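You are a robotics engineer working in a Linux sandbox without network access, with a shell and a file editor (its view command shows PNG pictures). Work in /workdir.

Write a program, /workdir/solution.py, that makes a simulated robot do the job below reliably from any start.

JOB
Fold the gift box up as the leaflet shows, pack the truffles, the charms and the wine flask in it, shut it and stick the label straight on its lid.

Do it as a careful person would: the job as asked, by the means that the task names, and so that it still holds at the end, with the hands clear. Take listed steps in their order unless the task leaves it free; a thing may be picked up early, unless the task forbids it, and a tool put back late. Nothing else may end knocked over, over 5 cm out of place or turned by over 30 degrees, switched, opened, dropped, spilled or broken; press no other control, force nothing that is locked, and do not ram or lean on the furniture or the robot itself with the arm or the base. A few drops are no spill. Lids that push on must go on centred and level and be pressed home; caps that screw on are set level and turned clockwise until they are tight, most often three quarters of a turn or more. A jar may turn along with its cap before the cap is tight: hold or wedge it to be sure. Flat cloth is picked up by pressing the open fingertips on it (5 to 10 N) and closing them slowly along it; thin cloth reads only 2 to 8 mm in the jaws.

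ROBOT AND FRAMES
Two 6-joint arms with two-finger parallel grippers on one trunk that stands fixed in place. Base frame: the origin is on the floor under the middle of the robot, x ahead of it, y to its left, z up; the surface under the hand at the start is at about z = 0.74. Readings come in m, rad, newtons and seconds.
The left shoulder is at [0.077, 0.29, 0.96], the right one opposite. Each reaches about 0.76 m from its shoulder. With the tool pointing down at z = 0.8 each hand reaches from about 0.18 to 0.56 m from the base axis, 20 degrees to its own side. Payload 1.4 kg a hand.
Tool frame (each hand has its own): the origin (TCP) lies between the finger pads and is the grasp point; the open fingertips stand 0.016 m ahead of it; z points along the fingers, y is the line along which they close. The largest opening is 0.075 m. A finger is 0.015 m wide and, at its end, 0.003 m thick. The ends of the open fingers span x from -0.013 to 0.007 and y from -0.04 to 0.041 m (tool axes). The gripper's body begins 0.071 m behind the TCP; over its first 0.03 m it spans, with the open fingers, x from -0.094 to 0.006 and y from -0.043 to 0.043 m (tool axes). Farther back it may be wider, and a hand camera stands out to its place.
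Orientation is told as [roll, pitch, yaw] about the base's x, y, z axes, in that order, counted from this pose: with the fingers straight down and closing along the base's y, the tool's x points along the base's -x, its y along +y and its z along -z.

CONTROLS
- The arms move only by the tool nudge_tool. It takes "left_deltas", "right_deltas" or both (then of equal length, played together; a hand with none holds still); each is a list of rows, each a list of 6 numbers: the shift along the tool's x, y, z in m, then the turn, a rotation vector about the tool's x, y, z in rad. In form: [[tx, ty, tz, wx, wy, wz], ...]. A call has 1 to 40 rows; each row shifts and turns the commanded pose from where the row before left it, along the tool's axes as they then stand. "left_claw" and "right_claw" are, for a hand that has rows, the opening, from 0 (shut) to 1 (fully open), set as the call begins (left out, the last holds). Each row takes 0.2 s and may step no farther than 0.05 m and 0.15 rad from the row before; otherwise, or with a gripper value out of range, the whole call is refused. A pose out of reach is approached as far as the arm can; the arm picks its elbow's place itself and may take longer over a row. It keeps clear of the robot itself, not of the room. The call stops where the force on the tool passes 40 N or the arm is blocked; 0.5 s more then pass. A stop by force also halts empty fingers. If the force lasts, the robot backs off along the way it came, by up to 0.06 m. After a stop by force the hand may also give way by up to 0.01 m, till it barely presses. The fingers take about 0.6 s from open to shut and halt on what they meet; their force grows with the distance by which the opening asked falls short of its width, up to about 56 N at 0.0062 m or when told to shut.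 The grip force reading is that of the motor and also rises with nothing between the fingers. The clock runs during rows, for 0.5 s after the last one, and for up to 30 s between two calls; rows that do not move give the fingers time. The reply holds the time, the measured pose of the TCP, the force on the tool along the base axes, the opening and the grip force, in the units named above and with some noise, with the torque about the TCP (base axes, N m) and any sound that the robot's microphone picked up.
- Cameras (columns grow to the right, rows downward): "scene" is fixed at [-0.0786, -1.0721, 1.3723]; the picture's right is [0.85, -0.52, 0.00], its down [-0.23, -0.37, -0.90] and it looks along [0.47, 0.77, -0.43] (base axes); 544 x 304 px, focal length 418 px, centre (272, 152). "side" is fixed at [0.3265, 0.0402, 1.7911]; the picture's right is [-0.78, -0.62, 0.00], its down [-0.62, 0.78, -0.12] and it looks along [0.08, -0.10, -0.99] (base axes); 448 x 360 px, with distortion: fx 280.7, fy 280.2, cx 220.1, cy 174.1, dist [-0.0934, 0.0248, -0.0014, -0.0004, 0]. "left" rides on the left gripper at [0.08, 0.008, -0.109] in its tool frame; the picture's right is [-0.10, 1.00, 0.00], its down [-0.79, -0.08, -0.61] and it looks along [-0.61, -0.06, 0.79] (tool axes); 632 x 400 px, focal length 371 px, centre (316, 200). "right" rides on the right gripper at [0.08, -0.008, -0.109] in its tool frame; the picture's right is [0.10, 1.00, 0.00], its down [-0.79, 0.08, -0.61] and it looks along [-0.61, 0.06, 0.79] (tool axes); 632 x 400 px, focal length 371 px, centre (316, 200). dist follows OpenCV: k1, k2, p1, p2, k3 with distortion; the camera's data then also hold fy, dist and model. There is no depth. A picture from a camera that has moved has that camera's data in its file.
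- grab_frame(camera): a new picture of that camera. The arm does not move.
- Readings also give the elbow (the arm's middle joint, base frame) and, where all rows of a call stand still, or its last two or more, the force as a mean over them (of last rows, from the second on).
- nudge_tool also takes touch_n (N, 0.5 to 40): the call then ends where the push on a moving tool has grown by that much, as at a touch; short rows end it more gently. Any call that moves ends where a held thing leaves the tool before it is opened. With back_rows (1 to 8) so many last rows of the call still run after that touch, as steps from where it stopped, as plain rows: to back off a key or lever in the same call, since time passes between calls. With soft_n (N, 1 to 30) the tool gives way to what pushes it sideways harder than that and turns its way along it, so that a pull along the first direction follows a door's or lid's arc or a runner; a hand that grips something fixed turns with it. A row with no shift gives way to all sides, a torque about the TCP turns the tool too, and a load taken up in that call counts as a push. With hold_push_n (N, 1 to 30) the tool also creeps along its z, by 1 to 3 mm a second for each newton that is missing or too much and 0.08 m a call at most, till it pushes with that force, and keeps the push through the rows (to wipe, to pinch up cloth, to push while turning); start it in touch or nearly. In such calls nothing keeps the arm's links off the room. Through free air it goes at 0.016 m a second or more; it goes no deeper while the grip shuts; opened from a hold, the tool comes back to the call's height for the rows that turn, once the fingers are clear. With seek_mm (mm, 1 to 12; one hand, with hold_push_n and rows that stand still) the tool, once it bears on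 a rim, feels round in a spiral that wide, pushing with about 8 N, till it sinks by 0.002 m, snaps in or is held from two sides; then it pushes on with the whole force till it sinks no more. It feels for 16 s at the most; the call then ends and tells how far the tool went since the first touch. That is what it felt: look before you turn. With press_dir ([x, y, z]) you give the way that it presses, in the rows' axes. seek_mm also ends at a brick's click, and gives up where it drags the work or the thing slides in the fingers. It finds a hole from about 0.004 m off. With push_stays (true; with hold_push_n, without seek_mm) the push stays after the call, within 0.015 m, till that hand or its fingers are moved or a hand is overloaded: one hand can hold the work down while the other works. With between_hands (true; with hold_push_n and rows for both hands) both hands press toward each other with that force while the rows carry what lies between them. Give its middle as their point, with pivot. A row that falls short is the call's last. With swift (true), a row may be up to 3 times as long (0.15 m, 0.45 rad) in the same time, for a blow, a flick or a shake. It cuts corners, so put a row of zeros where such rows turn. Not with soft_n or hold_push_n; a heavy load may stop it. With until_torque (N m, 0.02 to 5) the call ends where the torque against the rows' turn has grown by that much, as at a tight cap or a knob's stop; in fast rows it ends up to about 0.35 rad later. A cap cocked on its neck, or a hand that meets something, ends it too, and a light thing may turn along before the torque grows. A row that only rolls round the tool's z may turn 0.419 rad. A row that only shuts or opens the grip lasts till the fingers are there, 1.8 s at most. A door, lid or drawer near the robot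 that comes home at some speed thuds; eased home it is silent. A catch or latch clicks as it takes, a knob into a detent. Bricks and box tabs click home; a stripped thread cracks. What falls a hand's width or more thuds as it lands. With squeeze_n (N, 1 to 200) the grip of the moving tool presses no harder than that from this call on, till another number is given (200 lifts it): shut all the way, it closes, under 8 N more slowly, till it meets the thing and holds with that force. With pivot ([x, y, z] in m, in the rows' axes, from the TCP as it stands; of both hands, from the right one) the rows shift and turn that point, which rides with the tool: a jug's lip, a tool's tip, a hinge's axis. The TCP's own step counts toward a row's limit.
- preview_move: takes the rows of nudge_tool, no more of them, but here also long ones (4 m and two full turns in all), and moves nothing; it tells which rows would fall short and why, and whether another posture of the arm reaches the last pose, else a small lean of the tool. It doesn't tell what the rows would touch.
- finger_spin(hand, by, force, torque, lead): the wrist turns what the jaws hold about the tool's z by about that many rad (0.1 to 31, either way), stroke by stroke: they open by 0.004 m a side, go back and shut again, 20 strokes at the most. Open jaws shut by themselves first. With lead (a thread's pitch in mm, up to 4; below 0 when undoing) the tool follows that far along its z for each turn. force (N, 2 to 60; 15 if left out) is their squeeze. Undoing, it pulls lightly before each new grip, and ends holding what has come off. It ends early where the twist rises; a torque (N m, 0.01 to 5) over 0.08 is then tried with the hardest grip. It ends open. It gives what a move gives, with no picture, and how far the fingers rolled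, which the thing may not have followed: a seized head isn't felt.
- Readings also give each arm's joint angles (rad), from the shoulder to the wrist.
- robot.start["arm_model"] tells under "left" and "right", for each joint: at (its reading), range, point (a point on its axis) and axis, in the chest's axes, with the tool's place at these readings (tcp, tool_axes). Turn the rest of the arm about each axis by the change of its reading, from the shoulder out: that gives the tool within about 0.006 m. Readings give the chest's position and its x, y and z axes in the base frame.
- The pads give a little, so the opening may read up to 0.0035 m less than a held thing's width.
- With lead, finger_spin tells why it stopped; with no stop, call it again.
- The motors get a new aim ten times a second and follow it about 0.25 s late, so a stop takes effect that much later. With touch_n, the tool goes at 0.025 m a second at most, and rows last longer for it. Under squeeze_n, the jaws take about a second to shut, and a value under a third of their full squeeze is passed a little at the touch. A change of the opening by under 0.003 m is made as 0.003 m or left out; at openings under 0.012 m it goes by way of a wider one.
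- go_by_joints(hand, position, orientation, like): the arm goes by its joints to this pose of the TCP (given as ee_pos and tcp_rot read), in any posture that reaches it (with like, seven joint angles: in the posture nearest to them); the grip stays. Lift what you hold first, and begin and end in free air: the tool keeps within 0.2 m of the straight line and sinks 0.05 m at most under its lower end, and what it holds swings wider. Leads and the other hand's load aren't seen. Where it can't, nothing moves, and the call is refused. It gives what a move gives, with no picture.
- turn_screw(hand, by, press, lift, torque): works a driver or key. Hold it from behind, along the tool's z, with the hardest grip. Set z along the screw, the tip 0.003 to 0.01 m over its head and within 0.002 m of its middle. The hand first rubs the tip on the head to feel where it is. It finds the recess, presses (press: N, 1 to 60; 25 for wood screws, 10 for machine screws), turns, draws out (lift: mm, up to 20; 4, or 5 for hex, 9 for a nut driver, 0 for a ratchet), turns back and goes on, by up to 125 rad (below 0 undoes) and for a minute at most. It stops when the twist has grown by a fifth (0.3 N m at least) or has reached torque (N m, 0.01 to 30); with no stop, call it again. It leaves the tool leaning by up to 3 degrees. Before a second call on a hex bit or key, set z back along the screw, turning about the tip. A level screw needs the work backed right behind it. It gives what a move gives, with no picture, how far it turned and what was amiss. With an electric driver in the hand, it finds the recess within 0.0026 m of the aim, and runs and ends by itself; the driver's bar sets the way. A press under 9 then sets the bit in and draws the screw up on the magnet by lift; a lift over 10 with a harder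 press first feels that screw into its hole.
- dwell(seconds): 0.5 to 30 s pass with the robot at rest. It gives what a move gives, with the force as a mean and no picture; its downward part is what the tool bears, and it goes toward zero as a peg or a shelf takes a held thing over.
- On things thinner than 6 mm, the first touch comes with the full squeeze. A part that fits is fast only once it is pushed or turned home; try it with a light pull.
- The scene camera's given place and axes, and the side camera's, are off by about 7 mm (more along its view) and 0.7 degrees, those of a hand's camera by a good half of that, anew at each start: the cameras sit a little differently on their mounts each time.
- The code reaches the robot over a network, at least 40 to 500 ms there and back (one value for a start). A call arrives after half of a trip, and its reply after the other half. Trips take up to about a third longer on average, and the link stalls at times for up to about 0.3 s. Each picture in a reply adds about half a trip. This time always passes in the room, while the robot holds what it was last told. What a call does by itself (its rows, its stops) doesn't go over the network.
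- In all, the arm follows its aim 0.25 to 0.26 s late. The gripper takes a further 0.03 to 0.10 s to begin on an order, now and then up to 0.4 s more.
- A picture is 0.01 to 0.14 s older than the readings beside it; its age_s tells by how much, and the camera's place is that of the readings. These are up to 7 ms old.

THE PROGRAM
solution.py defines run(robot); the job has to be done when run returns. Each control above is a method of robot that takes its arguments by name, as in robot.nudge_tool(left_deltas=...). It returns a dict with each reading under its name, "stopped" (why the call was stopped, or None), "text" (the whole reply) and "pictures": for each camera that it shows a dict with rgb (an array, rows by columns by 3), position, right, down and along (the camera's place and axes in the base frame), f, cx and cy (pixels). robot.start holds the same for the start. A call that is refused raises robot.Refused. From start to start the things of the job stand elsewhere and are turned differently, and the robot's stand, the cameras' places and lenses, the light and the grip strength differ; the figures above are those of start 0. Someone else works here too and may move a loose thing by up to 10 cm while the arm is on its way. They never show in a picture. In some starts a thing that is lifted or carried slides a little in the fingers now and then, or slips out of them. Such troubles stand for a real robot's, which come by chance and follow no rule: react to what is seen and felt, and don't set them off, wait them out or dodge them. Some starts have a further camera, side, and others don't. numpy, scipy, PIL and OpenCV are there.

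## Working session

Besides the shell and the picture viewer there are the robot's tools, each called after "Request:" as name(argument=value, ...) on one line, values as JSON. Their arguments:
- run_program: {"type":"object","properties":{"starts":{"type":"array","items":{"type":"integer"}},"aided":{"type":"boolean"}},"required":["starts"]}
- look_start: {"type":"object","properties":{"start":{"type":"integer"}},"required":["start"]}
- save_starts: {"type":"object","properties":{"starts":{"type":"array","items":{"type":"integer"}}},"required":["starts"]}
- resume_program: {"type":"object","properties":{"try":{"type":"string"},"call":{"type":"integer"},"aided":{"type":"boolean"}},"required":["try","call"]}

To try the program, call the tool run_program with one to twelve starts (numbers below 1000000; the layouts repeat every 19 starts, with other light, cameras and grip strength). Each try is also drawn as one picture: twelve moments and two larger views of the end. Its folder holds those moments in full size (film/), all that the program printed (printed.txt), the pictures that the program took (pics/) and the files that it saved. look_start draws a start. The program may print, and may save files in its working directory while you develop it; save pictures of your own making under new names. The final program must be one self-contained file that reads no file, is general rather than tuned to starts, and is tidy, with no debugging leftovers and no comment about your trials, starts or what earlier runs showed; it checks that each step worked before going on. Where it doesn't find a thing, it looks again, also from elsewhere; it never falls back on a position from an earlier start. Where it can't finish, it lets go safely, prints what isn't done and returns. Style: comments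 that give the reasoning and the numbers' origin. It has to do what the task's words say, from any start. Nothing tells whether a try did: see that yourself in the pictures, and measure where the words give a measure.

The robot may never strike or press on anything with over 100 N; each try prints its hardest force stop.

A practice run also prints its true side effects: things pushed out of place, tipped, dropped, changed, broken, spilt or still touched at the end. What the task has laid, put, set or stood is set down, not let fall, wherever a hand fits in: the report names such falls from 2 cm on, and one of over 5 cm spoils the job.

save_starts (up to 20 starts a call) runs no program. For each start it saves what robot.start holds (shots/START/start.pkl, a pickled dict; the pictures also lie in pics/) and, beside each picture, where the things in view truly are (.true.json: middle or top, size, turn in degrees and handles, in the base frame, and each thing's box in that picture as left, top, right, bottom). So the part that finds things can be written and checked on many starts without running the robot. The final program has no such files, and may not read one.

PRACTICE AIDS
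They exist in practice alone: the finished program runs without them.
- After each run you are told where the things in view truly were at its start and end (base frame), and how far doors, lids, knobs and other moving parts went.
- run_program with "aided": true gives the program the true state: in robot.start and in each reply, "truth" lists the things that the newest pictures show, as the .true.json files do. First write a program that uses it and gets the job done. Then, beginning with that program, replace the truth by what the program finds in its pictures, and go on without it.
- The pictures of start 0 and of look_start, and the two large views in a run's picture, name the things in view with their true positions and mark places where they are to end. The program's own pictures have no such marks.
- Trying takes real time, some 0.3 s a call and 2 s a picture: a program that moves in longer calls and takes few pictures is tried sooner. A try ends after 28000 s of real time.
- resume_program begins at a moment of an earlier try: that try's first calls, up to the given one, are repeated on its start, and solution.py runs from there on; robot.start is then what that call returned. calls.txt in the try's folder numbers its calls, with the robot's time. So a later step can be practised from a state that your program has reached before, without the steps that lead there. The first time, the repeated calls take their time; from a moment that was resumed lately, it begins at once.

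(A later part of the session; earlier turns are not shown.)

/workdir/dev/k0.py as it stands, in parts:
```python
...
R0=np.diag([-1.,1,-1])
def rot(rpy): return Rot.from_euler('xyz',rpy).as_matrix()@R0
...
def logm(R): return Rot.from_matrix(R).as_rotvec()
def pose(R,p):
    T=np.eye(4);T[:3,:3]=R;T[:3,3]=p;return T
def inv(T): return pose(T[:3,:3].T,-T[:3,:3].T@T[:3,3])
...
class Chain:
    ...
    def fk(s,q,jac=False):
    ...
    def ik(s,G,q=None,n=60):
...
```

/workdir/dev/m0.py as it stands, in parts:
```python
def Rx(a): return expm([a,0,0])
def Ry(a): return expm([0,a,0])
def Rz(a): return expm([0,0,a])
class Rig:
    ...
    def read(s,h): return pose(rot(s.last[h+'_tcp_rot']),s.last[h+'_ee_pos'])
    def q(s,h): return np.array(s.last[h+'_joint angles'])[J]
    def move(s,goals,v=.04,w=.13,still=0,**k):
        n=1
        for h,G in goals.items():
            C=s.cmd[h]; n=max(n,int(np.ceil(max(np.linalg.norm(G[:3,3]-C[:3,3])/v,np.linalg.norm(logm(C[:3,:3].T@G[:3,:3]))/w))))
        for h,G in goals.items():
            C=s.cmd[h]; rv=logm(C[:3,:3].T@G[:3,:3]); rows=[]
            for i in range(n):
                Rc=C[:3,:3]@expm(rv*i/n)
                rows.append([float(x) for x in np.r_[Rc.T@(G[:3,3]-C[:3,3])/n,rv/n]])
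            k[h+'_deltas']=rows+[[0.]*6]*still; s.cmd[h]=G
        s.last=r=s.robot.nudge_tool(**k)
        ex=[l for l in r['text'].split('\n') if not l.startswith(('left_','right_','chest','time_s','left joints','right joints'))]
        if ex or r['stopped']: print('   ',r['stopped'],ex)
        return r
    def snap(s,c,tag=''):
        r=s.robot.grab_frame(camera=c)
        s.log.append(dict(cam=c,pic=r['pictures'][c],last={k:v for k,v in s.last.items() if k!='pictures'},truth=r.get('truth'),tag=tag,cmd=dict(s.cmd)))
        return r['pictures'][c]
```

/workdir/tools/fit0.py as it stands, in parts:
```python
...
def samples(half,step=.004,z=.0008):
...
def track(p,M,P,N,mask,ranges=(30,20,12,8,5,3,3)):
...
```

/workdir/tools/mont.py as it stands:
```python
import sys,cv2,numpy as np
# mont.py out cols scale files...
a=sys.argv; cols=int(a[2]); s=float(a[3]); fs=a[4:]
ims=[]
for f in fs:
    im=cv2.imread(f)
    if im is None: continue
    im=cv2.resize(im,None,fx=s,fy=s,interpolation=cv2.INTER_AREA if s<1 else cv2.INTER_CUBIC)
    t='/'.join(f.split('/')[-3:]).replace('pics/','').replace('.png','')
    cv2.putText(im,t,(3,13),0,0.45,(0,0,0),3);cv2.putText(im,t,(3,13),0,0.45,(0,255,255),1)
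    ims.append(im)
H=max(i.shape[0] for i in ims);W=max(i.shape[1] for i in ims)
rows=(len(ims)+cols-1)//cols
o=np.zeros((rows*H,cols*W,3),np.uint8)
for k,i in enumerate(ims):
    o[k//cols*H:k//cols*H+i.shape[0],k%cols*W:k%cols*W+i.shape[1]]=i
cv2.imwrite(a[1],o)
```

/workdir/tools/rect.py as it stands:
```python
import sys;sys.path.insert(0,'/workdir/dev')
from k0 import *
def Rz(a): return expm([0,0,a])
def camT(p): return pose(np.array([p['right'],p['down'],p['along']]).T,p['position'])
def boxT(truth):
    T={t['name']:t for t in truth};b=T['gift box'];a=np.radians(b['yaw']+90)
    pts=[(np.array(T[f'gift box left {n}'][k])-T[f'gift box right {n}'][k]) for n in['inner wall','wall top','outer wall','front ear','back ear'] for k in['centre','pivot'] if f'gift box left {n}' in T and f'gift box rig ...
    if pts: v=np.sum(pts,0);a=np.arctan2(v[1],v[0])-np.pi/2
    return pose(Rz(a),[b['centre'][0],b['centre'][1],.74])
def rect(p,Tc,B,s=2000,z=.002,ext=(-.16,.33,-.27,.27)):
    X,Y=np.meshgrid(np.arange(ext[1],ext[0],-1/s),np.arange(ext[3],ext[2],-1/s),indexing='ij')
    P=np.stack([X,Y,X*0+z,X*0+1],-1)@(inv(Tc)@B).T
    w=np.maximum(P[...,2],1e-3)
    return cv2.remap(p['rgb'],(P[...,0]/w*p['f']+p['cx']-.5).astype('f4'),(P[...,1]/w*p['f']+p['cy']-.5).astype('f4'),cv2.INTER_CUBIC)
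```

View /workdir/v/a.png

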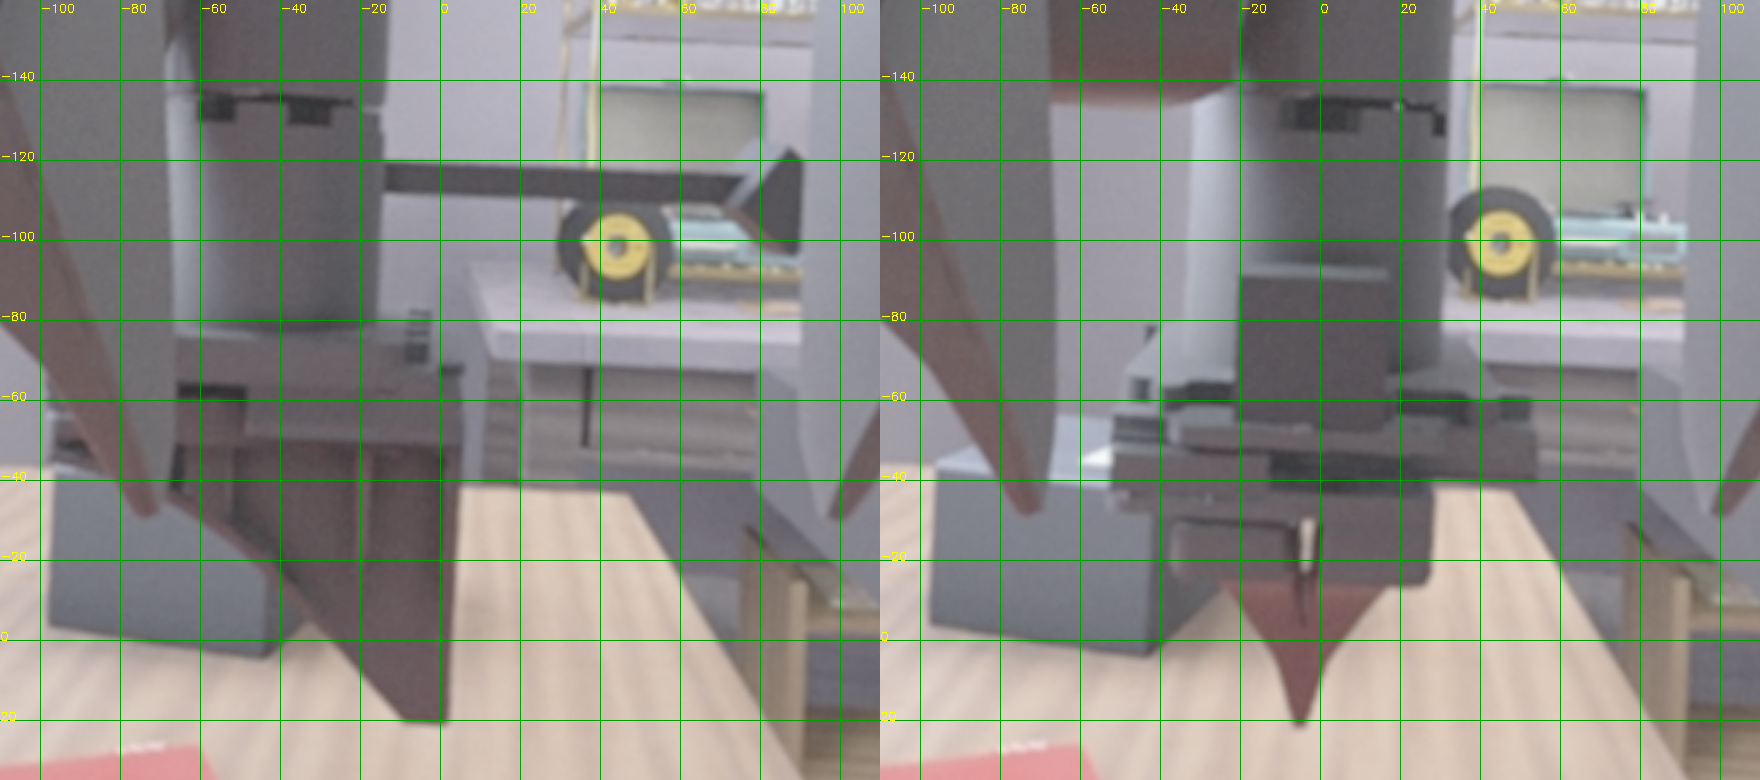

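```bash
cd /workdir
cat > tools/tips.py <<'E'
from rect import *
np.set_printoptions(precision=2,suppress=True,linewidth=170)
def apex(p,guess):
    x0,y0=int(guess[0])-30,int(guess[1])-30
    w=p['rgb'][y0:y0+70,x0:x0+60,0].astype('f4');w=cv2.resize(cv2.GaussianBlur(w,(0,0),.6),None,fx=4,fy=4,interpolation=cv2.INTER_CUBIC)
    dark=np.percentile(w[-40:],12);bg=np.median(w[:40])
    if bg<dark*1.6+10: return None
    m=(w<(dark+bg)/2).astype('u1');n,lab,st,_=cv2.connectedComponentsWithStats(cv2.morphologyEx(m,cv2.MORPH_OPEN,np.ones((7,7))))
    k=np.bincount(lab[-8:].ravel(),minlength=n)[1:].argmax()+1;ys,xs=np.nonzero(lab==k);top=ys.min()
    if top<4: return None
    return np.array([x0+(xs[(ys>top+4)&(ys<top+12)].mean()+.5)/4,y0+top/4])
if __name__=='__main__':
  ims=[]
  for h in('left','right'):
    A=[]
    for s in range(19):
        d=pickle.load(open(f'shots/{s}/start.pkl','rb'));p=d['pictures'][h]
        X=inv(pose(rot(d[h+'_tcp_rot']),d[h+'_ee_pos']))@camT(p);r=[]
        for sg in(-1,1):
            c=(inv(X)@[.005,sg*.0385,.016,1])[:3];g=c[:2]/c[2]*p['f']+[316,200];a=apex(p,g)
            if a is not None: r.append(np.r_[(a-[316,200])/p['f'],1])
            if s<10:
                im=cv2.resize(p['rgb'][int(g[1])-20:int(g[1])+20,int(g[0])-20:int(g[0])+20],None,fx=4,fy=4,interpolation=cv2.INTER_CUBIC)
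                if a is not None: cv2.circle(im,tuple(((a-g.astype(int)+20)*4).astype(int)),2,(0,255,0),-1)
                ims.append(im)
        if len(r)==2:
            ra,rb=[X[:3,:3]@v for v in r];t=np.linalg.lstsq(np.c_[-ra,rb],[0,.077,0],rcond=None)[0]
            mid=X[:3,3]+(ra*t[0]+rb*t[1])/2;A.append(mid*1e3)
    A=np.array(A);print(h,X[:3,3]*1e3,X[:3,:3].round(4).tolist(),len(A),np.median(A,0),A.std(0));print(A.T)
  cv2.imwrite('v/a.png',np.vstack([np.hstack(ims[i:i+10]) for i in range(0,40,10)])[...,::-1])
E
python3 tools/tips.py
```

```text
left [  79.29    8.17 -109.53] [[-0.0962, -0.7869, -0.6095], [0.9953, -0.0751, -0.0601], [0.0015, -0.6125, 0.7905]] 12 [ 8.82 -0.17 12.05] [4.54 2.8  7.98]
[[13.1  11.26  9.73  2.02  7.72 16.79 11.5  10.27  2.47  4.82  7.91  1.92]
 [ 1.07 -0.24  1.44 -4.23  1.42  5.06 -0.11  6.07 -1.14 -2.12 -0.84 -1.91]
 [ 0.41 13.58 11.58 25.48  3.82  1.67 10.8   5.89 12.52 14.38 16.91 26.29]]
right [  80.8    -7.65 -109.14] [[0.0991, -0.7859, -0.6103], [0.995, 0.0789, 0.0599], [0.0011, -0.6133, 0.7899]] 18 [ 7.71 -0.63 12.57] [3.74 2.6  3.35]
[[10.87  9.63  1.19 11.2   6.11  1.29 10.71 10.64  8.07 15.29  9.42  5.08  1.5   7.34  5.66  4.88  5.65  8.87]
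 [-0.56 -0.7  -1.25  1.32  1.15  0.78  4.59 -3.81 -1.47 -3.75  2.44 -4.2   1.   -1.32 -1.29  4.8   2.07 -2.95]
 [11.71  9.87 19.61  7.05 15.98 16.96  8.8  14.94 13.33 11.15 11.33 11.82 14.13  9.27 10.92 15.52 17.95 15.79]]
```

View /workdir/v/a.png

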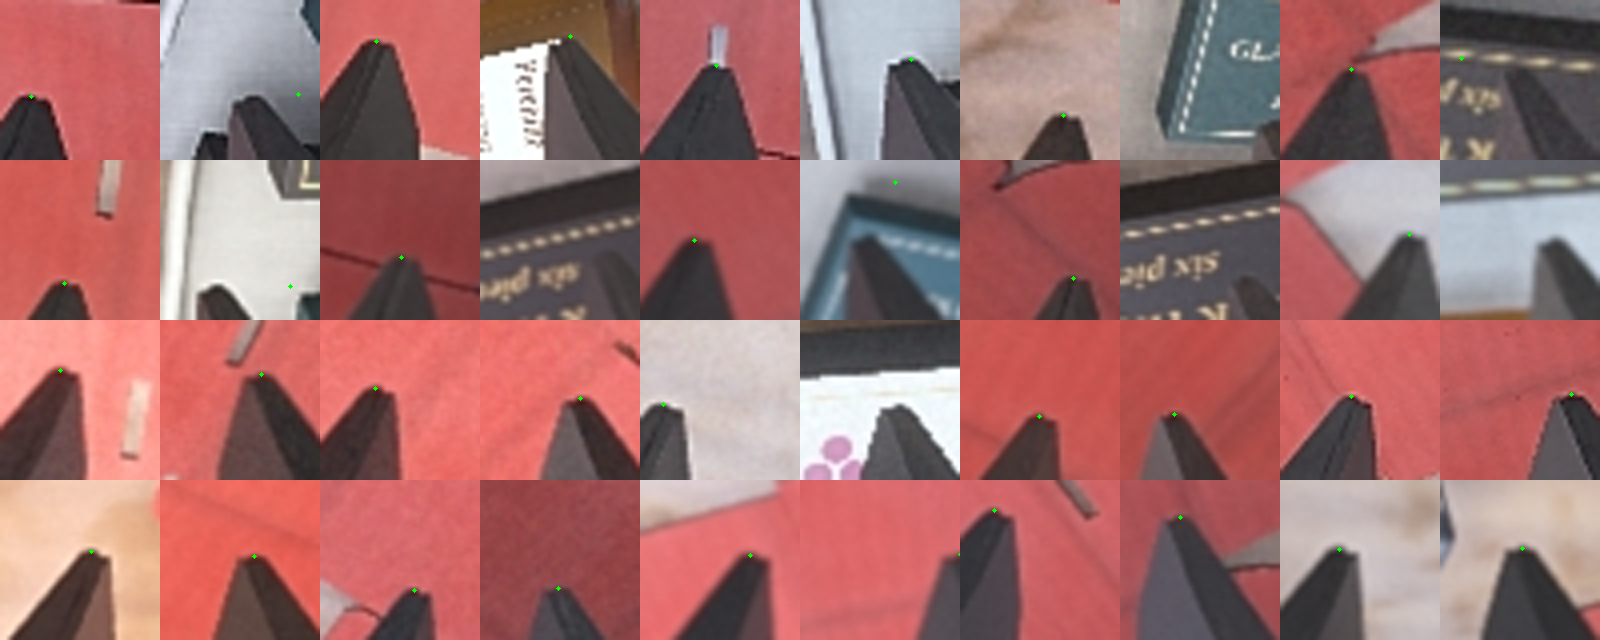

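```bash
cd /workdir; python3 - <<'E'
import sys;sys.path.insert(0,'tools')
from tips import *
L=pickle.load(open('runs/004_start7/log.pkl','rb'))['log']
for h,ls in(('left',L[0:2]),('right',L[3:5])):
    S=[]
    for l in ls:
        p=l['pic'];d=l['last'];w=d[h+'_width']
        X=inv(pose(rot(d[h+'_tcp_rot']),d[h+'_ee_pos']))@camT(p);r=[]
        for sg in(-1,1):
            c=(inv(X)@[.005,sg*(w/2+.001),.016,1])[:3];g=c[:2]/c[2]*p['f']+[316,200];a=apex(p,g);r.append(np.r_[(a-[316,200])/p['f'],1])
        ra,rb=[X[:3,:3]@v for v in r];t=np.linalg.lstsq(np.c_[-ra,rb],[0,1,0],rcond=None)[0]
        S.append((w,t.mean()));print(h,w,X[:3,3]*1e3,t)
    (w1,t1),(w2,t2)=S;print('extra',(w2*t2-w1*t1)/(t1-t2))
for h in('left','right'):
  A=[]
  for s in range(19):
    d=pickle.load(open(f'shots/{s}/start.pkl','rb'));p=d['pictures'][h]
    X=inv(pose(rot(d[h+'_tcp_rot']),d[h+'_ee_pos']))@camT(p);A.append(np.r_[X[:3,3]*1e3,np.degrees(logm(X[:3,:3]))])
  print(np.mean(A,0),np.std(A,0))
E
```

```text
left 0.075 [  79.04    7.84 -109.76] [1.89 1.83]
left 0.0379 [  79.25    7.79 -109.64] [3.56 3.5 ]
extra 0.0034697089193068144
right 0.075 [  80.32   -6.76 -109.37] [1.75 1.81]
right 0.0379 [  80.25   -6.91 -109.39] [3.34 3.4 ]
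extra 0.003499995788012528
[  80.12    7.94 -109.66  -28.45  -31.38   91.76] [0.61 0.61 0.19 0.07 0.05 0.07]
[  80.22   -7.93 -109.61  -30.58  -27.72   81.1 ] [0.51 0.63 0.18 0.07 0.05 0.06]
```

```bash
cd /workdir
cat > dev/m1.py <<'E'
import json
from scipy.ndimage import map_coordinates
from scipy.optimize import least_squares
np.set_printoptions(precision=1,suppress=True,linewidth=170)
import sys;sys.path.insert(0,'/workdir/tools')
from fit0 import samples,track,redness,camT,boxT
from tips import apex
BP,BN=samples(json.load(open('/workdir/tools/half.json')))
LOG=open('dbg.txt','w')
def dbg(*a): print(*a,file=LOG,flush=True)
def tr(p): return pose(np.eye(3),p)
SHORT={'front wall':'F','back wall':'B','lid':'L','tuck flap':'T'}
for s_ in('left','right'):
    for n_,k_ in(('front ear','fe'),('back ear','be'),('outer wall','o'),('wall top','t'),('inner wall','i'),('lid wing','w')): SHORT[s_+' '+n_]=s_[0]+k_
def angles(r):
    o=[]
    for t in r.get('truth') or []:
        n=t['name'][9:]
        if n in SHORT and abs(t['now'])>.9: o.append('%s=%.0f'%(SHORT[n],t['now']))
        if t['name']=='gift box': o.append('box(%.0f %.0f %.0f y%.0f t%.0f)'%(*np.array(t['centre'])*1e3,t['yaw']+90,t['tilt']))
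    return ' '.join(sorted(o))
class Rig2(Rig):
    def setup(s):
        s.off={h:np.zeros(6) for h in s.cmd};s.X={};s.loc={h:np.zeros(3) for h in s.cmd};s.B=boxT(s.robot.start['truth'])
        park={'left':pose(rot([0,0,0]),[.25,.33,.95]),'right':pose(rot([0,0,0]),[.25,-.33,.95])};s.move(park)
        for h,sg in(('left',1),('right',-1)):
            D=[]
            for k,(p,yaw,pit) in enumerate((([-.02,0,.09],0,0),([-.04,sg*.07,.12],-sg*.6,.2),([-.06,0,.15],0,.2),([-.02,sg*.1,.1],-sg*1.2,0))):
                s.move({h:s.B@pose(Rz(yaw)@Ry(pit)@R0,p)},still=2);pic=s.snap(h);X=inv(s.read(h))@camT(pic)
                if k==0:
                    w=s.last[h+'_width']/2+.00175;r=[]
                    for g in(-1,1):
                        c=(inv(X)@[.006,g*w,.0153,1])[:3];a=apex(pic,c[:2]/c[2]*pic['f']+[316,200]);r.append(X[:3,:3]@np.r_[(a-[316,200])/pic['f'],1])
                    t=np.linalg.lstsq(np.c_[-r[0],r[1]],[0,2*w,0],rcond=None)[0]
                    s.X[h]=pose(X[:3,:3],np.array([.006,0,.0153])-(r[0]*t[0]+r[1]*t[1])/2)
                D.append((s.q(h),s.read(h),s.B@inv(s.see(h,pic))))
            c=s.chain[h]
            def res(x): return np.r_[np.ravel([np.r_[(E:=inv(T)@c.fk(q+x)@inv(c.fk(q))@Tr)[:3,3]/.001,logm(E[:3,:3])/.008] for q,Tr,T in D]),x/.03]
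            s.off[h]=least_squares(res,np.zeros(6)).x;dbg(h,'offs',np.degrees(s.off[h]),res(s.off[h])[:24].reshape(4,6)[:,:3].ravel())
            s.move({h:park[h]})
    def fmask(s,h,pic):
        m=np.zeros((400,632),'u1');w=s.last[h+'_width']/2
        for g in(-1,1):
            P=np.array([[x,g*(w+y),z,1] for x,z,ys in((6,16,2),(-6,16,2),(6,-20,17),(6,-54,30),(-37,-21,17),(-92,-46,30)) for y in(0,ys/1e3) for x,z in((x/1e3,z/1e3),)])@inv(s.X[h]).T
            cv2.fillConvexPoly(m,cv2.convexHull((P[:,:2]/P[:,2:3]*pic['f']+[316,200]).astype('i4')),1)
        m[315:]=1;return cv2.dilate(m,np.ones((11,11)))
    def see(s,h,pic):
        M,e,ok=track(pic,inv(s.true(h)@s.X[h])@s.B,BP,BN,s.fmask(h,pic));dbg('  see',ok.sum(),'%.2f'%np.median(abs(e[ok])))
        return s.X[h]@M
    def true(s,h):
        c=s.chain[h];q=s.q(h);return tr(s.loc[h])@c.fk(q+s.off[h])@inv(c.fk(q))@s.read(h)
    def tocmd(s,h,G):
        c=s.chain[h];q,e=c.ik(tr(-s.loc[h])@G,s.q(h)+s.off[h])
        if e>1e-3: dbg('UNREACH',h,'%.3f'%e,np.degrees(q))
        return c.fk(q-s.off[h])
    def tip(s,h,pt=(0,0,.016)): return (inv(s.B)@s.true(h)@np.r_[pt,1])[:3]*1e3
    def go(s,tag='',pt=(0,0,.016),**k):
        """hand=(R, tip position in mm), box frame"""
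        G={h:s.tocmd(h,s.B@pose(k[h][0],np.array(k.pop(h)[1])/1e3)@tr(-np.array(pt))) for h in('left','right') if h in k}
        r=s.move(G,**k)
        dbg(tag,*[f"{h[0]} {s.tip(h,pt)} F{np.array(r[h+'_force'])}" for h in G],angles(r),r['stopped'] or '');return r
    def save(s,name='state'): pickle.dump({k:v for k,v in s.__dict__.items() if k not in('robot','log')},open(name+'.pkl','wb'));dbg('SAVED',name,'at call',s.robot._n)
    def load(s,f):
        s.__dict__.update(pickle.load(open(f,'rb')))
E
cat > dev/e3.py <<'E'
def run(robot):
    g=Rig2(robot);g.setup();g.save()
    RL=Rz(-.9)@Rx(-.25)@R0
    g.go(left=(RL,[0,40,40]),left_claw=0,still=2)
    for z in(8,4,2,0,-2,-4,-6): g.go(f'L z{z}',left=(RL,[0,40,z]),still=2)
    for tilt,claw in((0,0),(45,0),(55,1)):
        R=Rx(np.radians(tilt))@R0;pt=(0,-.0375*claw,.016)
        g.go(right=(R,[0,-255,40]),pt=pt,right_claw=claw,still=2)
        for z in(6,2,-1,-3): g.go(f'R{tilt} z{z}',right=(R,[0,-255,z]),pt=pt,still=2)
        g.snap('right')
        for y in(-245,-240,-235,-230): g.go(f'R{tilt} y{y}',right=(R,[0,y,-3]),pt=pt,v=.003,still=2)
        g.snap('right')
        for z in(2,6,12): g.go(f'R{tilt} z{z}',right=(R,[0,-230,z]),pt=pt,v=.003,still=2)
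        g.snap('right');g.snap('scene')
        g.go(right=(R,[0,-265,15]),pt=pt)
        g.go(right=(R,[0,-265,50]),pt=pt)
E
cat dev/k0.py dev/m0.py dev/m1.py dev/e3.py > solution.py
```

```text
(no output)
```

Request:
run_program(starts=[16], aided=true)

```text
start 16: the program crashed; ended at 30 s after 19 calls; force stops 0; side effects: none; picture: runs/005_start16/film.png
truly, at the start (base frame, m): gift box middle [0.325, 0.032, 0.741], turned -86.0 degrees; truffles middle [0.368, 0.409, 0.753], turned -76.0 degrees; gift box inside top [0.329, 0.032, 0.743], turned -86.0 degrees; charms middle [0.285, 0.388, 0.753], turned -76.0 degrees; wine flask middle [0.45, 0.429, 0.755], turned 14.0 degrees; label middle [0.327, -0.348, 0.815], turned -75.0 degrees; gift tray middle [0.368, 0.409, 0.746], turned -76.0 degrees; gift box front wall middle [0.233, 0.026, 0.741], turned to 0.0 degrees (shut 90.0, open 0.0); gift box right front ear middle [0.242, -0.089, 0.741], turned to -0.0 degrees (shut 90.0, open 0.0); gift box right outer wall middle [0.333, -0.097, 0.741], turned to -0.0 degrees (shut 90.0, open 0.0); gift box right wall top middle [0.336, -0.136, 0.741], turned to 0.0 degrees (shut 90.0, open 0.0); gift box left inner wall middle [0.311, 0.238, 0.741], turned to 0.0 degrees (shut 90.0, open 0.0); gift box back wall middle [0.417, 0.038, 0.741], turned to -0.0 degrees (shut 90.0, open 0.0); gift box right back ear middle [0.423, -0.077, 0.741], turned to 0.0 degrees (shut 90.0, open 0.0); gift box right inner wall middle [0.338, -0.174, 0.741], turned to 0.0 degrees (shut 90.0, open 0.0); gift box left front ear middle [0.227, 0.141, 0.741], turned to -0.0 degrees (shut 90.0, open 0.0)
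truly, at the end (base frame, m): gift box middle [0.325, 0.032, 0.741], turned -86.0 degrees; truffles middle [0.368, 0.409, 0.753], turned -76.0 degrees; gift box inside top [0.329, 0.032, 0.743], turned -86.0 degrees; charms middle [0.285, 0.388, 0.753], turned -76.0 degrees; wine flask middle [0.45, 0.429, 0.755], turned 14.0 degrees; label middle [0.327, -0.348, 0.815], turned -75.0 degrees; label feeder middle [0.368, -0.337, 0.777], turned -75.0 degrees; gift box left inner wall middle [0.311, 0.238, 0.741], turned to 0.0 degrees (shut 90.0, open 0.0); gift tray middle [0.368, 0.409, 0.746], turned -76.0 degrees; gift box left wall top middle [0.314, 0.199, 0.741], turned to 0.0 degrees (shut 90.0, open 0.0); gift box right inner wall middle [0.338, -0.174, 0.741], turned to 0.0 degrees (shut 90.0, open 0.0); gift box left outer wall middle [0.316, 0.161, 0.741], turned to -0.0 degrees (shut 90.0, open 0.0); gift box left front ear middle [0.227, 0.141, 0.741], turned to -0.0 degrees (shut 90.0, open 0.0); gift box right wall top middle [0.336, -0.136, 0.741], turned to 0.0 degrees (shut 90.0, open 0.0); gift box left back ear middle [0.407, 0.153, 0.741], turned to 0.0 degrees (shut 90.0, open 0.0); gift box right front ear middle [0.242, -0.089, 0.741], turned to -0.0 degrees (shut 90.0, open 0.0)
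truly, parts that move: gift box front wall turns from 90 (shut) to 0 (open) degrees: 0 at the start, 0 to 0 on the way, 0 at the end; gift box right front ear turns from 90 (shut) to 0 (open) degrees: -0 at the start, -0 to -0 on the way, -0 at the end; gift box right outer wall turns from 90 (shut) to 0 (open) degrees: -0 at the start, -0 to -0 on the way, -0 at the end; gift box right wall top turns from 90 (shut) to 0 (open) degrees: 0 at the start, 0 to 0 on the way, 0 at the end; gift box left inner wall turns from 90 (shut) to 0 (open) degrees: 0 at the start, 0 to 0 on the way, 0 at the end; gift box back wall turns from 90 (shut) to 0 (open) degrees: -0 at the start, -0 to -0 on the way, -0 at the end; gift box right back ear turns from 90 (shut) to 0 (open) degrees: 0 at the start, 0 to 0 on the way, 0 at the end; gift box right inner wall turns from 90 (shut) to 0 (open) degrees: 0 at the start, 0 to 0 on the way, 0 at the end
Traceback (most recent call last):
  File "solution.py", line 127, in run
    g=Rig2(robot);g.setup();g.save()
                            ~~~~~~^^
  File "solution.py", line 123, in save
    def save(s,name='state'): pickle.dump({k:v for k,v in s.__dict__.items() if k not in('robot','log')},open(name+'.pkl','wb'));dbg('SAVED',name,'at call',s.robot._n)
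                              ~~~~~~~~~~~^^^^^^^^^^^^^^^^^^^^^^^^^^^^^^^^^^^^^^^^^^^^^^^^^^^^^^^^^^^^^^^^^^^^^^^^^^^^^^^^^^^^^^^
_pickle.PicklingError: Can't pickle <class '<run_path>.Chain'>: import of module '<run_path>' failed
```

```bash
cd /workdir; cat runs/005*/dbg.txt
```

```text
  see 62 0.33
  see 137 0.29
  see 165 0.35
  see 91 0.34
left offs [ 0.26  1.1  -0.51  0.02  1.48 -4.28] [ 1.7  -3.29 -0.42  1.55  1.7   1.09 -1.68 -1.24 -1.85  1.82  1.07  1.12]
  see 60 0.41
  see 141 0.32
  see 182 0.33
  see 84 0.33
right offs [-0.75  1.82 -1.61  1.53 -0.22 -2.19] [ 3.23  5.76  0.48  1.74 -3.17  1.24 -2.86  0.62 -2.36  2.45 -1.09  0.56]
```

```bash
cd /workdir; python3 - <<'E'
s=open('dev/m1.py').read()
s=s.replace("if k not in('robot','log')}","if k not in('robot','log','chain')}").replace("s.__dict__.update(pickle.load(open(f,'rb')))","s.__dict__.update(pickle.load(open(f,'rb')));s.chain={h:Chain(s.model[h]) for h in s.cmd}").replace("s.X={};","s.X={};s.model=s.robot.start['arm_model'];")
open('dev/m1.py','w').write(s)
E
cat dev/k0.py dev/m0.py dev/m1.py dev/e3.py > solution.py
```

```text
(no output)
```

Request:
run_program(starts=[16], aided=true)

```text
start 16: the program ran to its end; ended at 103 s after 81 calls; force stops 2, the hardest at 57 N; side effects: gift box is still touched; picture: runs/006_start16/film.png
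truly, at the start (base frame, m): gift box middle [0.325, 0.032, 0.741], turned -86.0 degrees; truffles middle [0.368, 0.409, 0.753], turned -76.0 degrees; gift box inside top [0.329, 0.032, 0.743], turned -86.0 degrees; charms middle [0.285, 0.388, 0.753], turned -76.0 degrees; wine flask middle [0.45, 0.429, 0.755], turned 14.0 degrees; label middle [0.327, -0.348, 0.815], turned -75.0 degrees; gift tray middle [0.368, 0.409, 0.746], turned -76.0 degrees; gift box front wall middle [0.233, 0.026, 0.741], turned to 0.0 degrees (shut 90.0, open 0.0); gift box right front ear middle [0.242, -0.089, 0.741], turned to -0.0 degrees (shut 90.0, open 0.0); gift box right outer wall middle [0.333, -0.097, 0.741], turned to -0.0 degrees (shut 90.0, open 0.0); gift box right wall top middle [0.336, -0.136, 0.741], turned to 0.0 degrees (shut 90.0, open 0.0); gift box left inner wall middle [0.311, 0.238, 0.741], turned to 0.0 degrees (shut 90.0, open 0.0); gift box back wall middle [0.417, 0.038, 0.741], turned to -0.0 degrees (shut 90.0, open 0.0); gift box right back ear middle [0.423, -0.077, 0.741], turned to 0.0 degrees (shut 90.0, open 0.0); gift box right inner wall middle [0.338, -0.174, 0.741], turned to 0.0 degrees (shut 90.0, open 0.0); gift box left front ear middle [0.227, 0.141, 0.741], turned to -0.0 degrees (shut 90.0, open 0.0)
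truly, at the end (base frame, m): gift box middle [0.324, 0.033, 0.741], turned -86.0 degrees; truffles middle [0.368, 0.409, 0.753], turned -76.0 degrees; gift box inside top [0.328, 0.033, 0.743], turned -86.0 degrees; charms middle [0.285, 0.388, 0.753], turned -76.0 degrees; wine flask middle [0.45, 0.429, 0.755], turned 14.0 degrees; label middle [0.327, -0.348, 0.815], turned -75.0 degrees; gift box left outer wall middle [0.316, 0.162, 0.741], turned to 0.0 degrees (shut 90.0, open 0.0); gift box back wall middle [0.416, 0.039, 0.741], turned to 0.0 degrees (shut 90.0, open 0.0); gift box front wall middle [0.233, 0.027, 0.742], turned to 0.0 degrees (shut 90.0, open 0.0); gift box left back ear middle [0.407, 0.154, 0.742], turned to 0.0 degrees (shut 90.0, open 0.0); gift box left front ear middle [0.226, 0.142, 0.742], turned to -0.0 degrees (shut 90.0, open 0.0); gift box left wall top middle [0.313, 0.201, 0.741], turned to 0.0 degrees (shut 90.0, open 0.0); gift box right inner wall middle [0.338, -0.173, 0.742], turned to -0.0 degrees (shut 90.0, open 0.0); label feeder middle [0.369, -0.336, 0.777], turned -75.0 degrees; gift box left inner wall middle [0.311, 0.239, 0.741], turned to -0.0 degrees (shut 90.0, open 0.0); gift box right outer wall middle [0.333, -0.096, 0.742], turned to 0.0 degrees (shut 90.0, open 0.0)
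truly, parts that move: gift box front wall turns from 90 (shut) to 0 (open) degrees: 0 at the start, 0 to 0 on the way, 0 at the end; gift box right front ear turns from 90 (shut) to 0 (open) degrees: -0 at the start, -0 to -0 on the way, -0 at the end; gift box right outer wall turns from 90 (shut) to 0 (open) degrees: -0 at the start, -0 to -0 on the way, 0 at the end; gift box right wall top turns from 90 (shut) to 0 (open) degrees: 0 at the start, 0 to 0 on the way, -0 at the end; gift box left inner wall turns from 90 (shut) to 0 (open) degrees: 0 at the start, 0 to 0 on the way, -0 at the end; gift box back wall turns from 90 (shut) to 0 (open) degrees: -0 at the start, -0 to -0 on the way, 0 at the end; gift box right back ear turns from 90 (shut) to 0 (open) degrees: 0 at the start, 0 to 0 on the way, 0 at the end; gift box right inner wall turns from 90 (shut) to 0 (open) degrees: 0 at the start, 0 to 0 on the way, -0 at the end
    stopped in row 2 (right hand): the force on the tool passed its limit at 57 N (the readings are from after the stop); the commanded pose is now the measured one ['stops so far: 1, the hardest at 57 N', 'stopped in row 2 (right hand): the force on the tool passed its limit at 57 N (the readings are from after the stop); the commanded pose is now the measured one']
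    None ['stops so far: 1, the hardest at 57 N']
    None ['stops so far: 1, the hardest at 57 N']
    None ['stops so far: 1, the hardest at 57 N']
    None ['stops so far: 1, the hardest at 57 N']
    None ['stops so far: 1, the hardest at 57 N']
    None ['stops so far: 1, the hardest at 57 N']
    None ['stops so far: 1, the hardest at 57 N']
    None ['stops so far: 1, the hardest at 57 N']
    None ['stops so far: 1, the hardest at 57 N']
    None ['stops so far: 1, the hardest at 57 N']
    None ['stops so far: 1, the hardest at 57 N']
    None ['stops so far: 1, the hardest at 57 N']
    None ['stops so far: 1, the hardest at 57 N']
    None ['stops so far: 1, the hardest at 57 N']
    None ['stops so far: 1, the hardest at 57 N']
    None ['stops so far: 1, the hardest at 57 N']
    None ['stops so far: 1, the hardest at 57 N']
    stopped in row 6 (right hand): the force on the tool passed its limit at 41 N (the readings are from after the stop); the commanded pose is now the measured one ['stops so far: 2, the hardest at 57 N', 'stopped in row 6 (right hand): the force on the tool passed its limit at 41 N (the readings are from after the stop); the commanded pose is now the measured one']
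    None ['stops so far: 2, the hardest at 57 N']
    None ['stops so far: 2, the hardest at 57 N']
    None ['stops so far: 2, the hardest at 57 N']
    None ['stops so far: 2, the hardest at 57 N']
    None ['stops so far: 2, the hardest at 57 N']
    None ['stops so far: 2, the hardest at 57 N']
    None ['stops so far: 2, the hardest at 57 N']
    None ['stops so far: 2, the hardest at 57 N']
```

```bash
cd /workdir; tail -n +11 runs/006*/dbg.txt
```

```text
SAVED state at call 20
 l [ 1.27 41.61 40.36] F[-2.2  1.   0.8] box(325 32 741 y4 t0) 
L z8 l [ 0.97 41.76  8.17] F[-0.6  0.1  1. ] box(325 32 741 y4 t0) 
L z4 l [ 0.61 41.64  4.64] F[-0.1  1.5  0.5] box(325 32 741 y4 t0) 
L z2 l [ 0.59 41.98  3.53] F[-0.5 -0.7  1.1] box(325 32 741 y4 t0) 
L z0 l [ 0.3  41.46  0.84] F[-0.6  0.4  0.3] box(325 32 741 y4 t0) 
L z-2 l [ 0.25 41.79 -0.37] F[-0.1  0.   0.4] box(325 32 741 y4 t0) 
L z-4 l [ 0.22 41.76 -1.59] F[-2.1  0.5  4.2] box(325 32 741 y4 t0) 
L z-6 l [-0.09 41.53 -1.97] F[ 2.  -0.2  6.6] box(325 32 741 y4 t0) 
 r [   0.34 -253.94   39.63] F[-1.8 -0.6 -0.2] box(325 32 741 y4 t0) 
R0 z6 r [   1.31 -254.01    6.89] F[-0.5  0.8  1.4] box(325 32 741 y4 t0) 
R0 z2 r [   1.02 -254.12    3.03] F[-0.6 -0.3  1.5] box(325 32 741 y4 t0) 
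R0 z-1 r [   0.93 -254.46   -0.51] F[0.1 1.  0.5] box(325 32 741 y4 t0) 
R0 z-3 r [   0.99 -254.37   -2.25] F[-0.1  0.4  1.2] box(325 32 741 y4 t0) 
R0 y-245 r [   1.63 -244.71   -2.  ] F[ 0.2 -1.5  1. ] box(325 32 741 y4 t0) 
R0 y-240 r [   0.87 -243.59   -2.27] F[-0.7 -2.5  1.2] box(325 32 741 y4 t0) 
R0 y-235 r [  -1.51 -242.92   -1.86] F[-0.3 -3.7  0.5] box(325 32 741 y4 t0) 
R0 y-230 r [  -1.85 -241.6    -2.45] F[-1.7 -4.5  2.3] box(324 33 741 y4 t0) 
R0 z2 r [  -1.32 -232.37    1.38] F[ 0.2  0.5 -1.4] box(324 33 741 y4 t0) 
R0 z6 r [   0.06 -231.61    4.28] F[ 0.2  0.  -1.1] box(324 33 741 y4 t0) 
R0 z12 r [  -0.59 -231.42   11.91] F[ 0.2 -0.3 -0.6] box(324 33 741 y4 t0) 
 r [  -0.13 -263.97   14.9 ] F[ 3.   1.1 -1. ] box(324 33 741 y4 t0) 
 r [   0.18 -264.48   50.75] F[-0.3  0.1 -2. ] box(324 33 741 y4 t0) 
 r [   0.08 -254.38   42.46] F[-0.6 -0.3  3.6] box(324 33 741 y4 t0) 
R45 z6 r [  -1.54 -245.85   48.07] F[-0.1 -2.2  6.9] box(324 33 741 y4 t0) stopped in row 2 (right hand): the force on the tool passed its limit at 57 N (the readings are from after the stop); the commanded pose is now the measured one
R45 z2 r [  -1.22 -245.94   47.59] F[-2.3 -2.2 11. ] box(324 33 741 y4 t0) 
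R45 z-1 r [  -1.35 -245.59   47.32] F[-1.8 -4.5 17. ] box(324 33 741 y4 t0) 
R45 z-3 r [  -1.43 -245.88   47.12] F[ 0.5 -2.8 18.9] box(324 33 741 y4 t0) 
R45 y-245 r [   0.29 -239.98   46.44] F[ -2.2 -13.8  21.5] box(324 33 741 y4 t0) 
R45 y-240 r [  -0.89 -237.49   43.4 ] F[  1.9 -13.6  20.9] box(324 33 741 y4 t0) 
R45 y-235 r [  -1.16 -236.85   40.98] F[  3.4 -15.9  22. ] box(324 33 741 y4 t0) 
R45 y-230 r [  -1.31 -235.72   38.49] F[  2.7 -18.8  23.8] box(324 33 741 y4 t0) 
R45 z2 r [   0.61 -236.54   39.19] F[  2.5 -12.3  15.8] box(324 33 741 y4 t0) 
R45 z6 r [   0.39 -228.12   43.55] F[ 1.  -1.2  2.2] box(324 33 741 y4 t0) 
R45 z12 r [   0.76 -227.35   47.99] F[ 0.7 -1.4 -0.1] box(324 33 741 y4 t0) 
 r [  -0.7  -260.6    50.32] F[-2.1  1.5  1.1] box(324 33 741 y4 t0) 
 r [   0.02 -262.63   84.46] F[ 1.   0.  -2.4] box(324 33 741 y4 t0) 
 r [   0.33 -253.77   74.86] F[-1.1  0.8  0.7] box(324 33 741 y4 t0) 
R55 z6 r [   0.83 -248.73   56.6 ] F[ -3.9 -12.1  24.6] box(324 33 741 y4 t0) 
R55 z2 r [  -0.71 -247.94   56.15] F[ -4.1 -15.1  27.8] box(324 33 741 y4 t0) 
R55 z-1 r [  -1.5  -247.29   54.64] F[ -2.1 -15.9  29.4] box(324 33 741 y4 t0) 
R55 z-3 r [  -1.78 -246.96   53.91] F[ -3.6 -16.5  31.6] box(324 33 741 y4 t0) 
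R55 y-245 r [  -0.23 -242.75   59.87] F[-1.  -6.5 12.5] box(324 33 741 y4 t0) stopped in row 6 (right hand): the force on the tool passed its limit at 41 N (the readings are from after the stop); the commanded pose is now the measured one
R55 y-240 r [   0.26 -240.69   59.35] F[ -1.4 -14.   15.4] box(324 33 741 y4 t0) 
R55 y-235 r [   0.58 -234.23   58.79] F[ -1.2 -11.4  14.1] box(324 33 741 y4 t0) 
R55 y-230 r [   0.83 -228.33   57.92] F[-0.2 -8.7  9. ] box(324 33 741 y4 t0) 
R55 z2 r [  -0.65 -228.06   59.48] F[ 0.6 -0.7 -1.1] box(324 33 741 y4 t0) 
R55 z6 r [  -1.67 -227.48   63.35] F[-0.1  0.6 -0.8] box(324 33 741 y4 t0) 
R55 z12 r [  -1.63 -227.91   69.36] F[ 1.2 -0.7 -1.8] box(324 33 741 y4 t0) 
 r [  -3.35 -261.99   69.83] F[-1.9  1.8  1.3] box(324 33 741 y4 t0) 
 r [  -3.06 -266.44  102.28] F[-0.2 -0.8 -2.7] box(324 33 741 y4 t0) 
```

```bash
cd /workdir; ls runs/006_start16/pics | grep png | tr '\n' ' '; python3 tools/mont.py v/a.png 3 0.85 $(ls runs/006_start16/pics/0[0-9][0-9]_right.png | tail -9 | head -3) $(ls runs/006_start16/pics/0[0-9][0-9]_scene.png runs/006_start16/pics/1[0-9][0-9]_scene.png 2>/dev/null| tail -3)
```

```text
000_left.png 000_right.png 000_scene.png 000_side.png 004_left.png 006_left.png 008_left.png 011_left.png 015_right.png 017_right.png 019_right.png 022_right.png 041_right.png 047_right.png 052_right.png 053_scene.png 062_right.png 068_right.png 073_right.png 074_scene.png 083_right.png 089_right.png 094_right.png 095_scene.png 
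```

View /workdir/v/a.png

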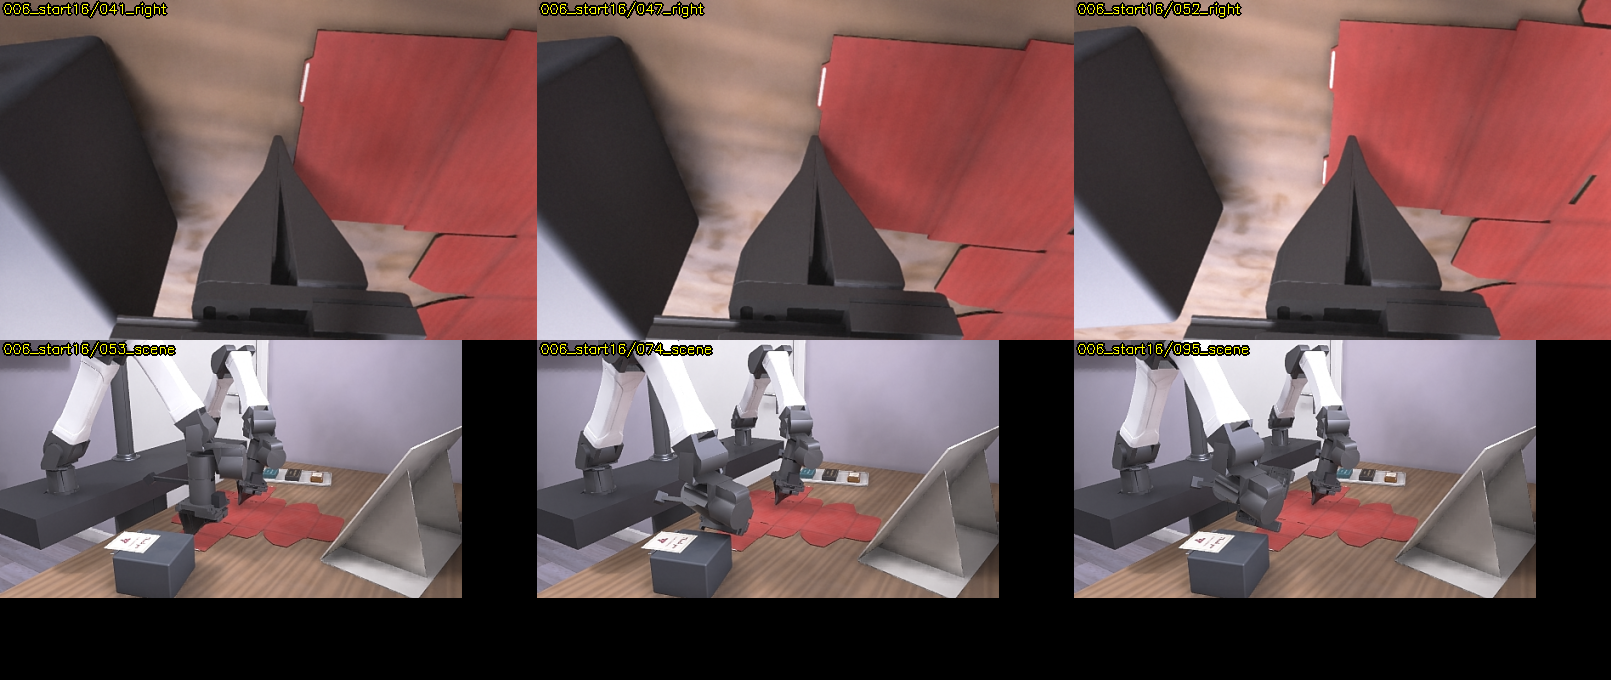

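```bash
cd /workdir; python3 - <<'E'
s=open('dev/m0.py').read()
a=s.index("        ex=[l for l");b=s.index("        return r\n    def snap")
s=s[:a]+"""        ex=[l for l in r['text'].split('\\n') if not l.startswith(('left_','right_','chest','time_s','left joints','right joints','stops so far'))]
        if ex: dbg('   !!',ex)
        if r['stopped']:
            for h in goals: s.cmd[h]=s.read(h)
"""+s[b:]
open('dev/m0.py','w').write(s)
s=open('dev/m1.py').read()
s=s.replace(",angles(r),r['stopped'] or '')",",angles(r))").replace("precision=1,","precision=1,floatmode='fixed',")
s=s.replace("import sys;sys.path.insert(0,'/workdir/tools')","import sys;sys.path.insert(0,'/workdir/tools')")
s=s.replace("from tips import apex","from tips import apex\nnp.set_printoptions(precision=1,floatmode='fixed',suppress=True,linewidth=170)")
open('dev/m1.py','w').write(s)
E
cat > dev/e4.py <<'E'
def run(robot):
    g=Rig2(robot);g.setup();g.save()
    RR=Rz(.3)@Rx(.25)@R0
    g.go(right=(RR,[0,-20,40]),right_claw=0,still=2)
    for z in(4,-6,-12): g.go(f'R z{z}',right=(RR,[0,-20,z]),v=.01,still=2)
    for tilt,claw,fy in((5,1,1),(20,1,1),(35,1,1),(50,1,1),(25,1,-1),(30,0,0)):
        if fy==-1: continue
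        R=Rx(-np.radians(tilt))@R0;pt=(0,.0375*fy,.016)
        g.go(left=(R,[0,255,60]),pt=pt,left_claw=claw,still=2)
        g.go(left=(R,[0,255,10]),pt=pt,v=.02)
        for z in(-7,): g.go(f'L{tilt} z{z}',left=(R,[0,255,z]),pt=pt,v=.004,still=2)
        for y in(238,228): g.go(f'L{tilt} y{y}',left=(R,[0,y,-7]),pt=pt,v=.003,still=2)
        g.snap('left')
        for z in(0,6,14): g.go(f'L{tilt} z{z}',left=(R,[0,228,z]),pt=pt,v=.002,still=2)
        g.snap('left')
        g.go(left=(R,[0,265,20]),pt=pt)
        g.go(left=(R,[0,265,60]),pt=pt)
E
cat dev/k0.py dev/m0.py dev/m1.py dev/e4.py > solution.py
```

```text
(no output)
```

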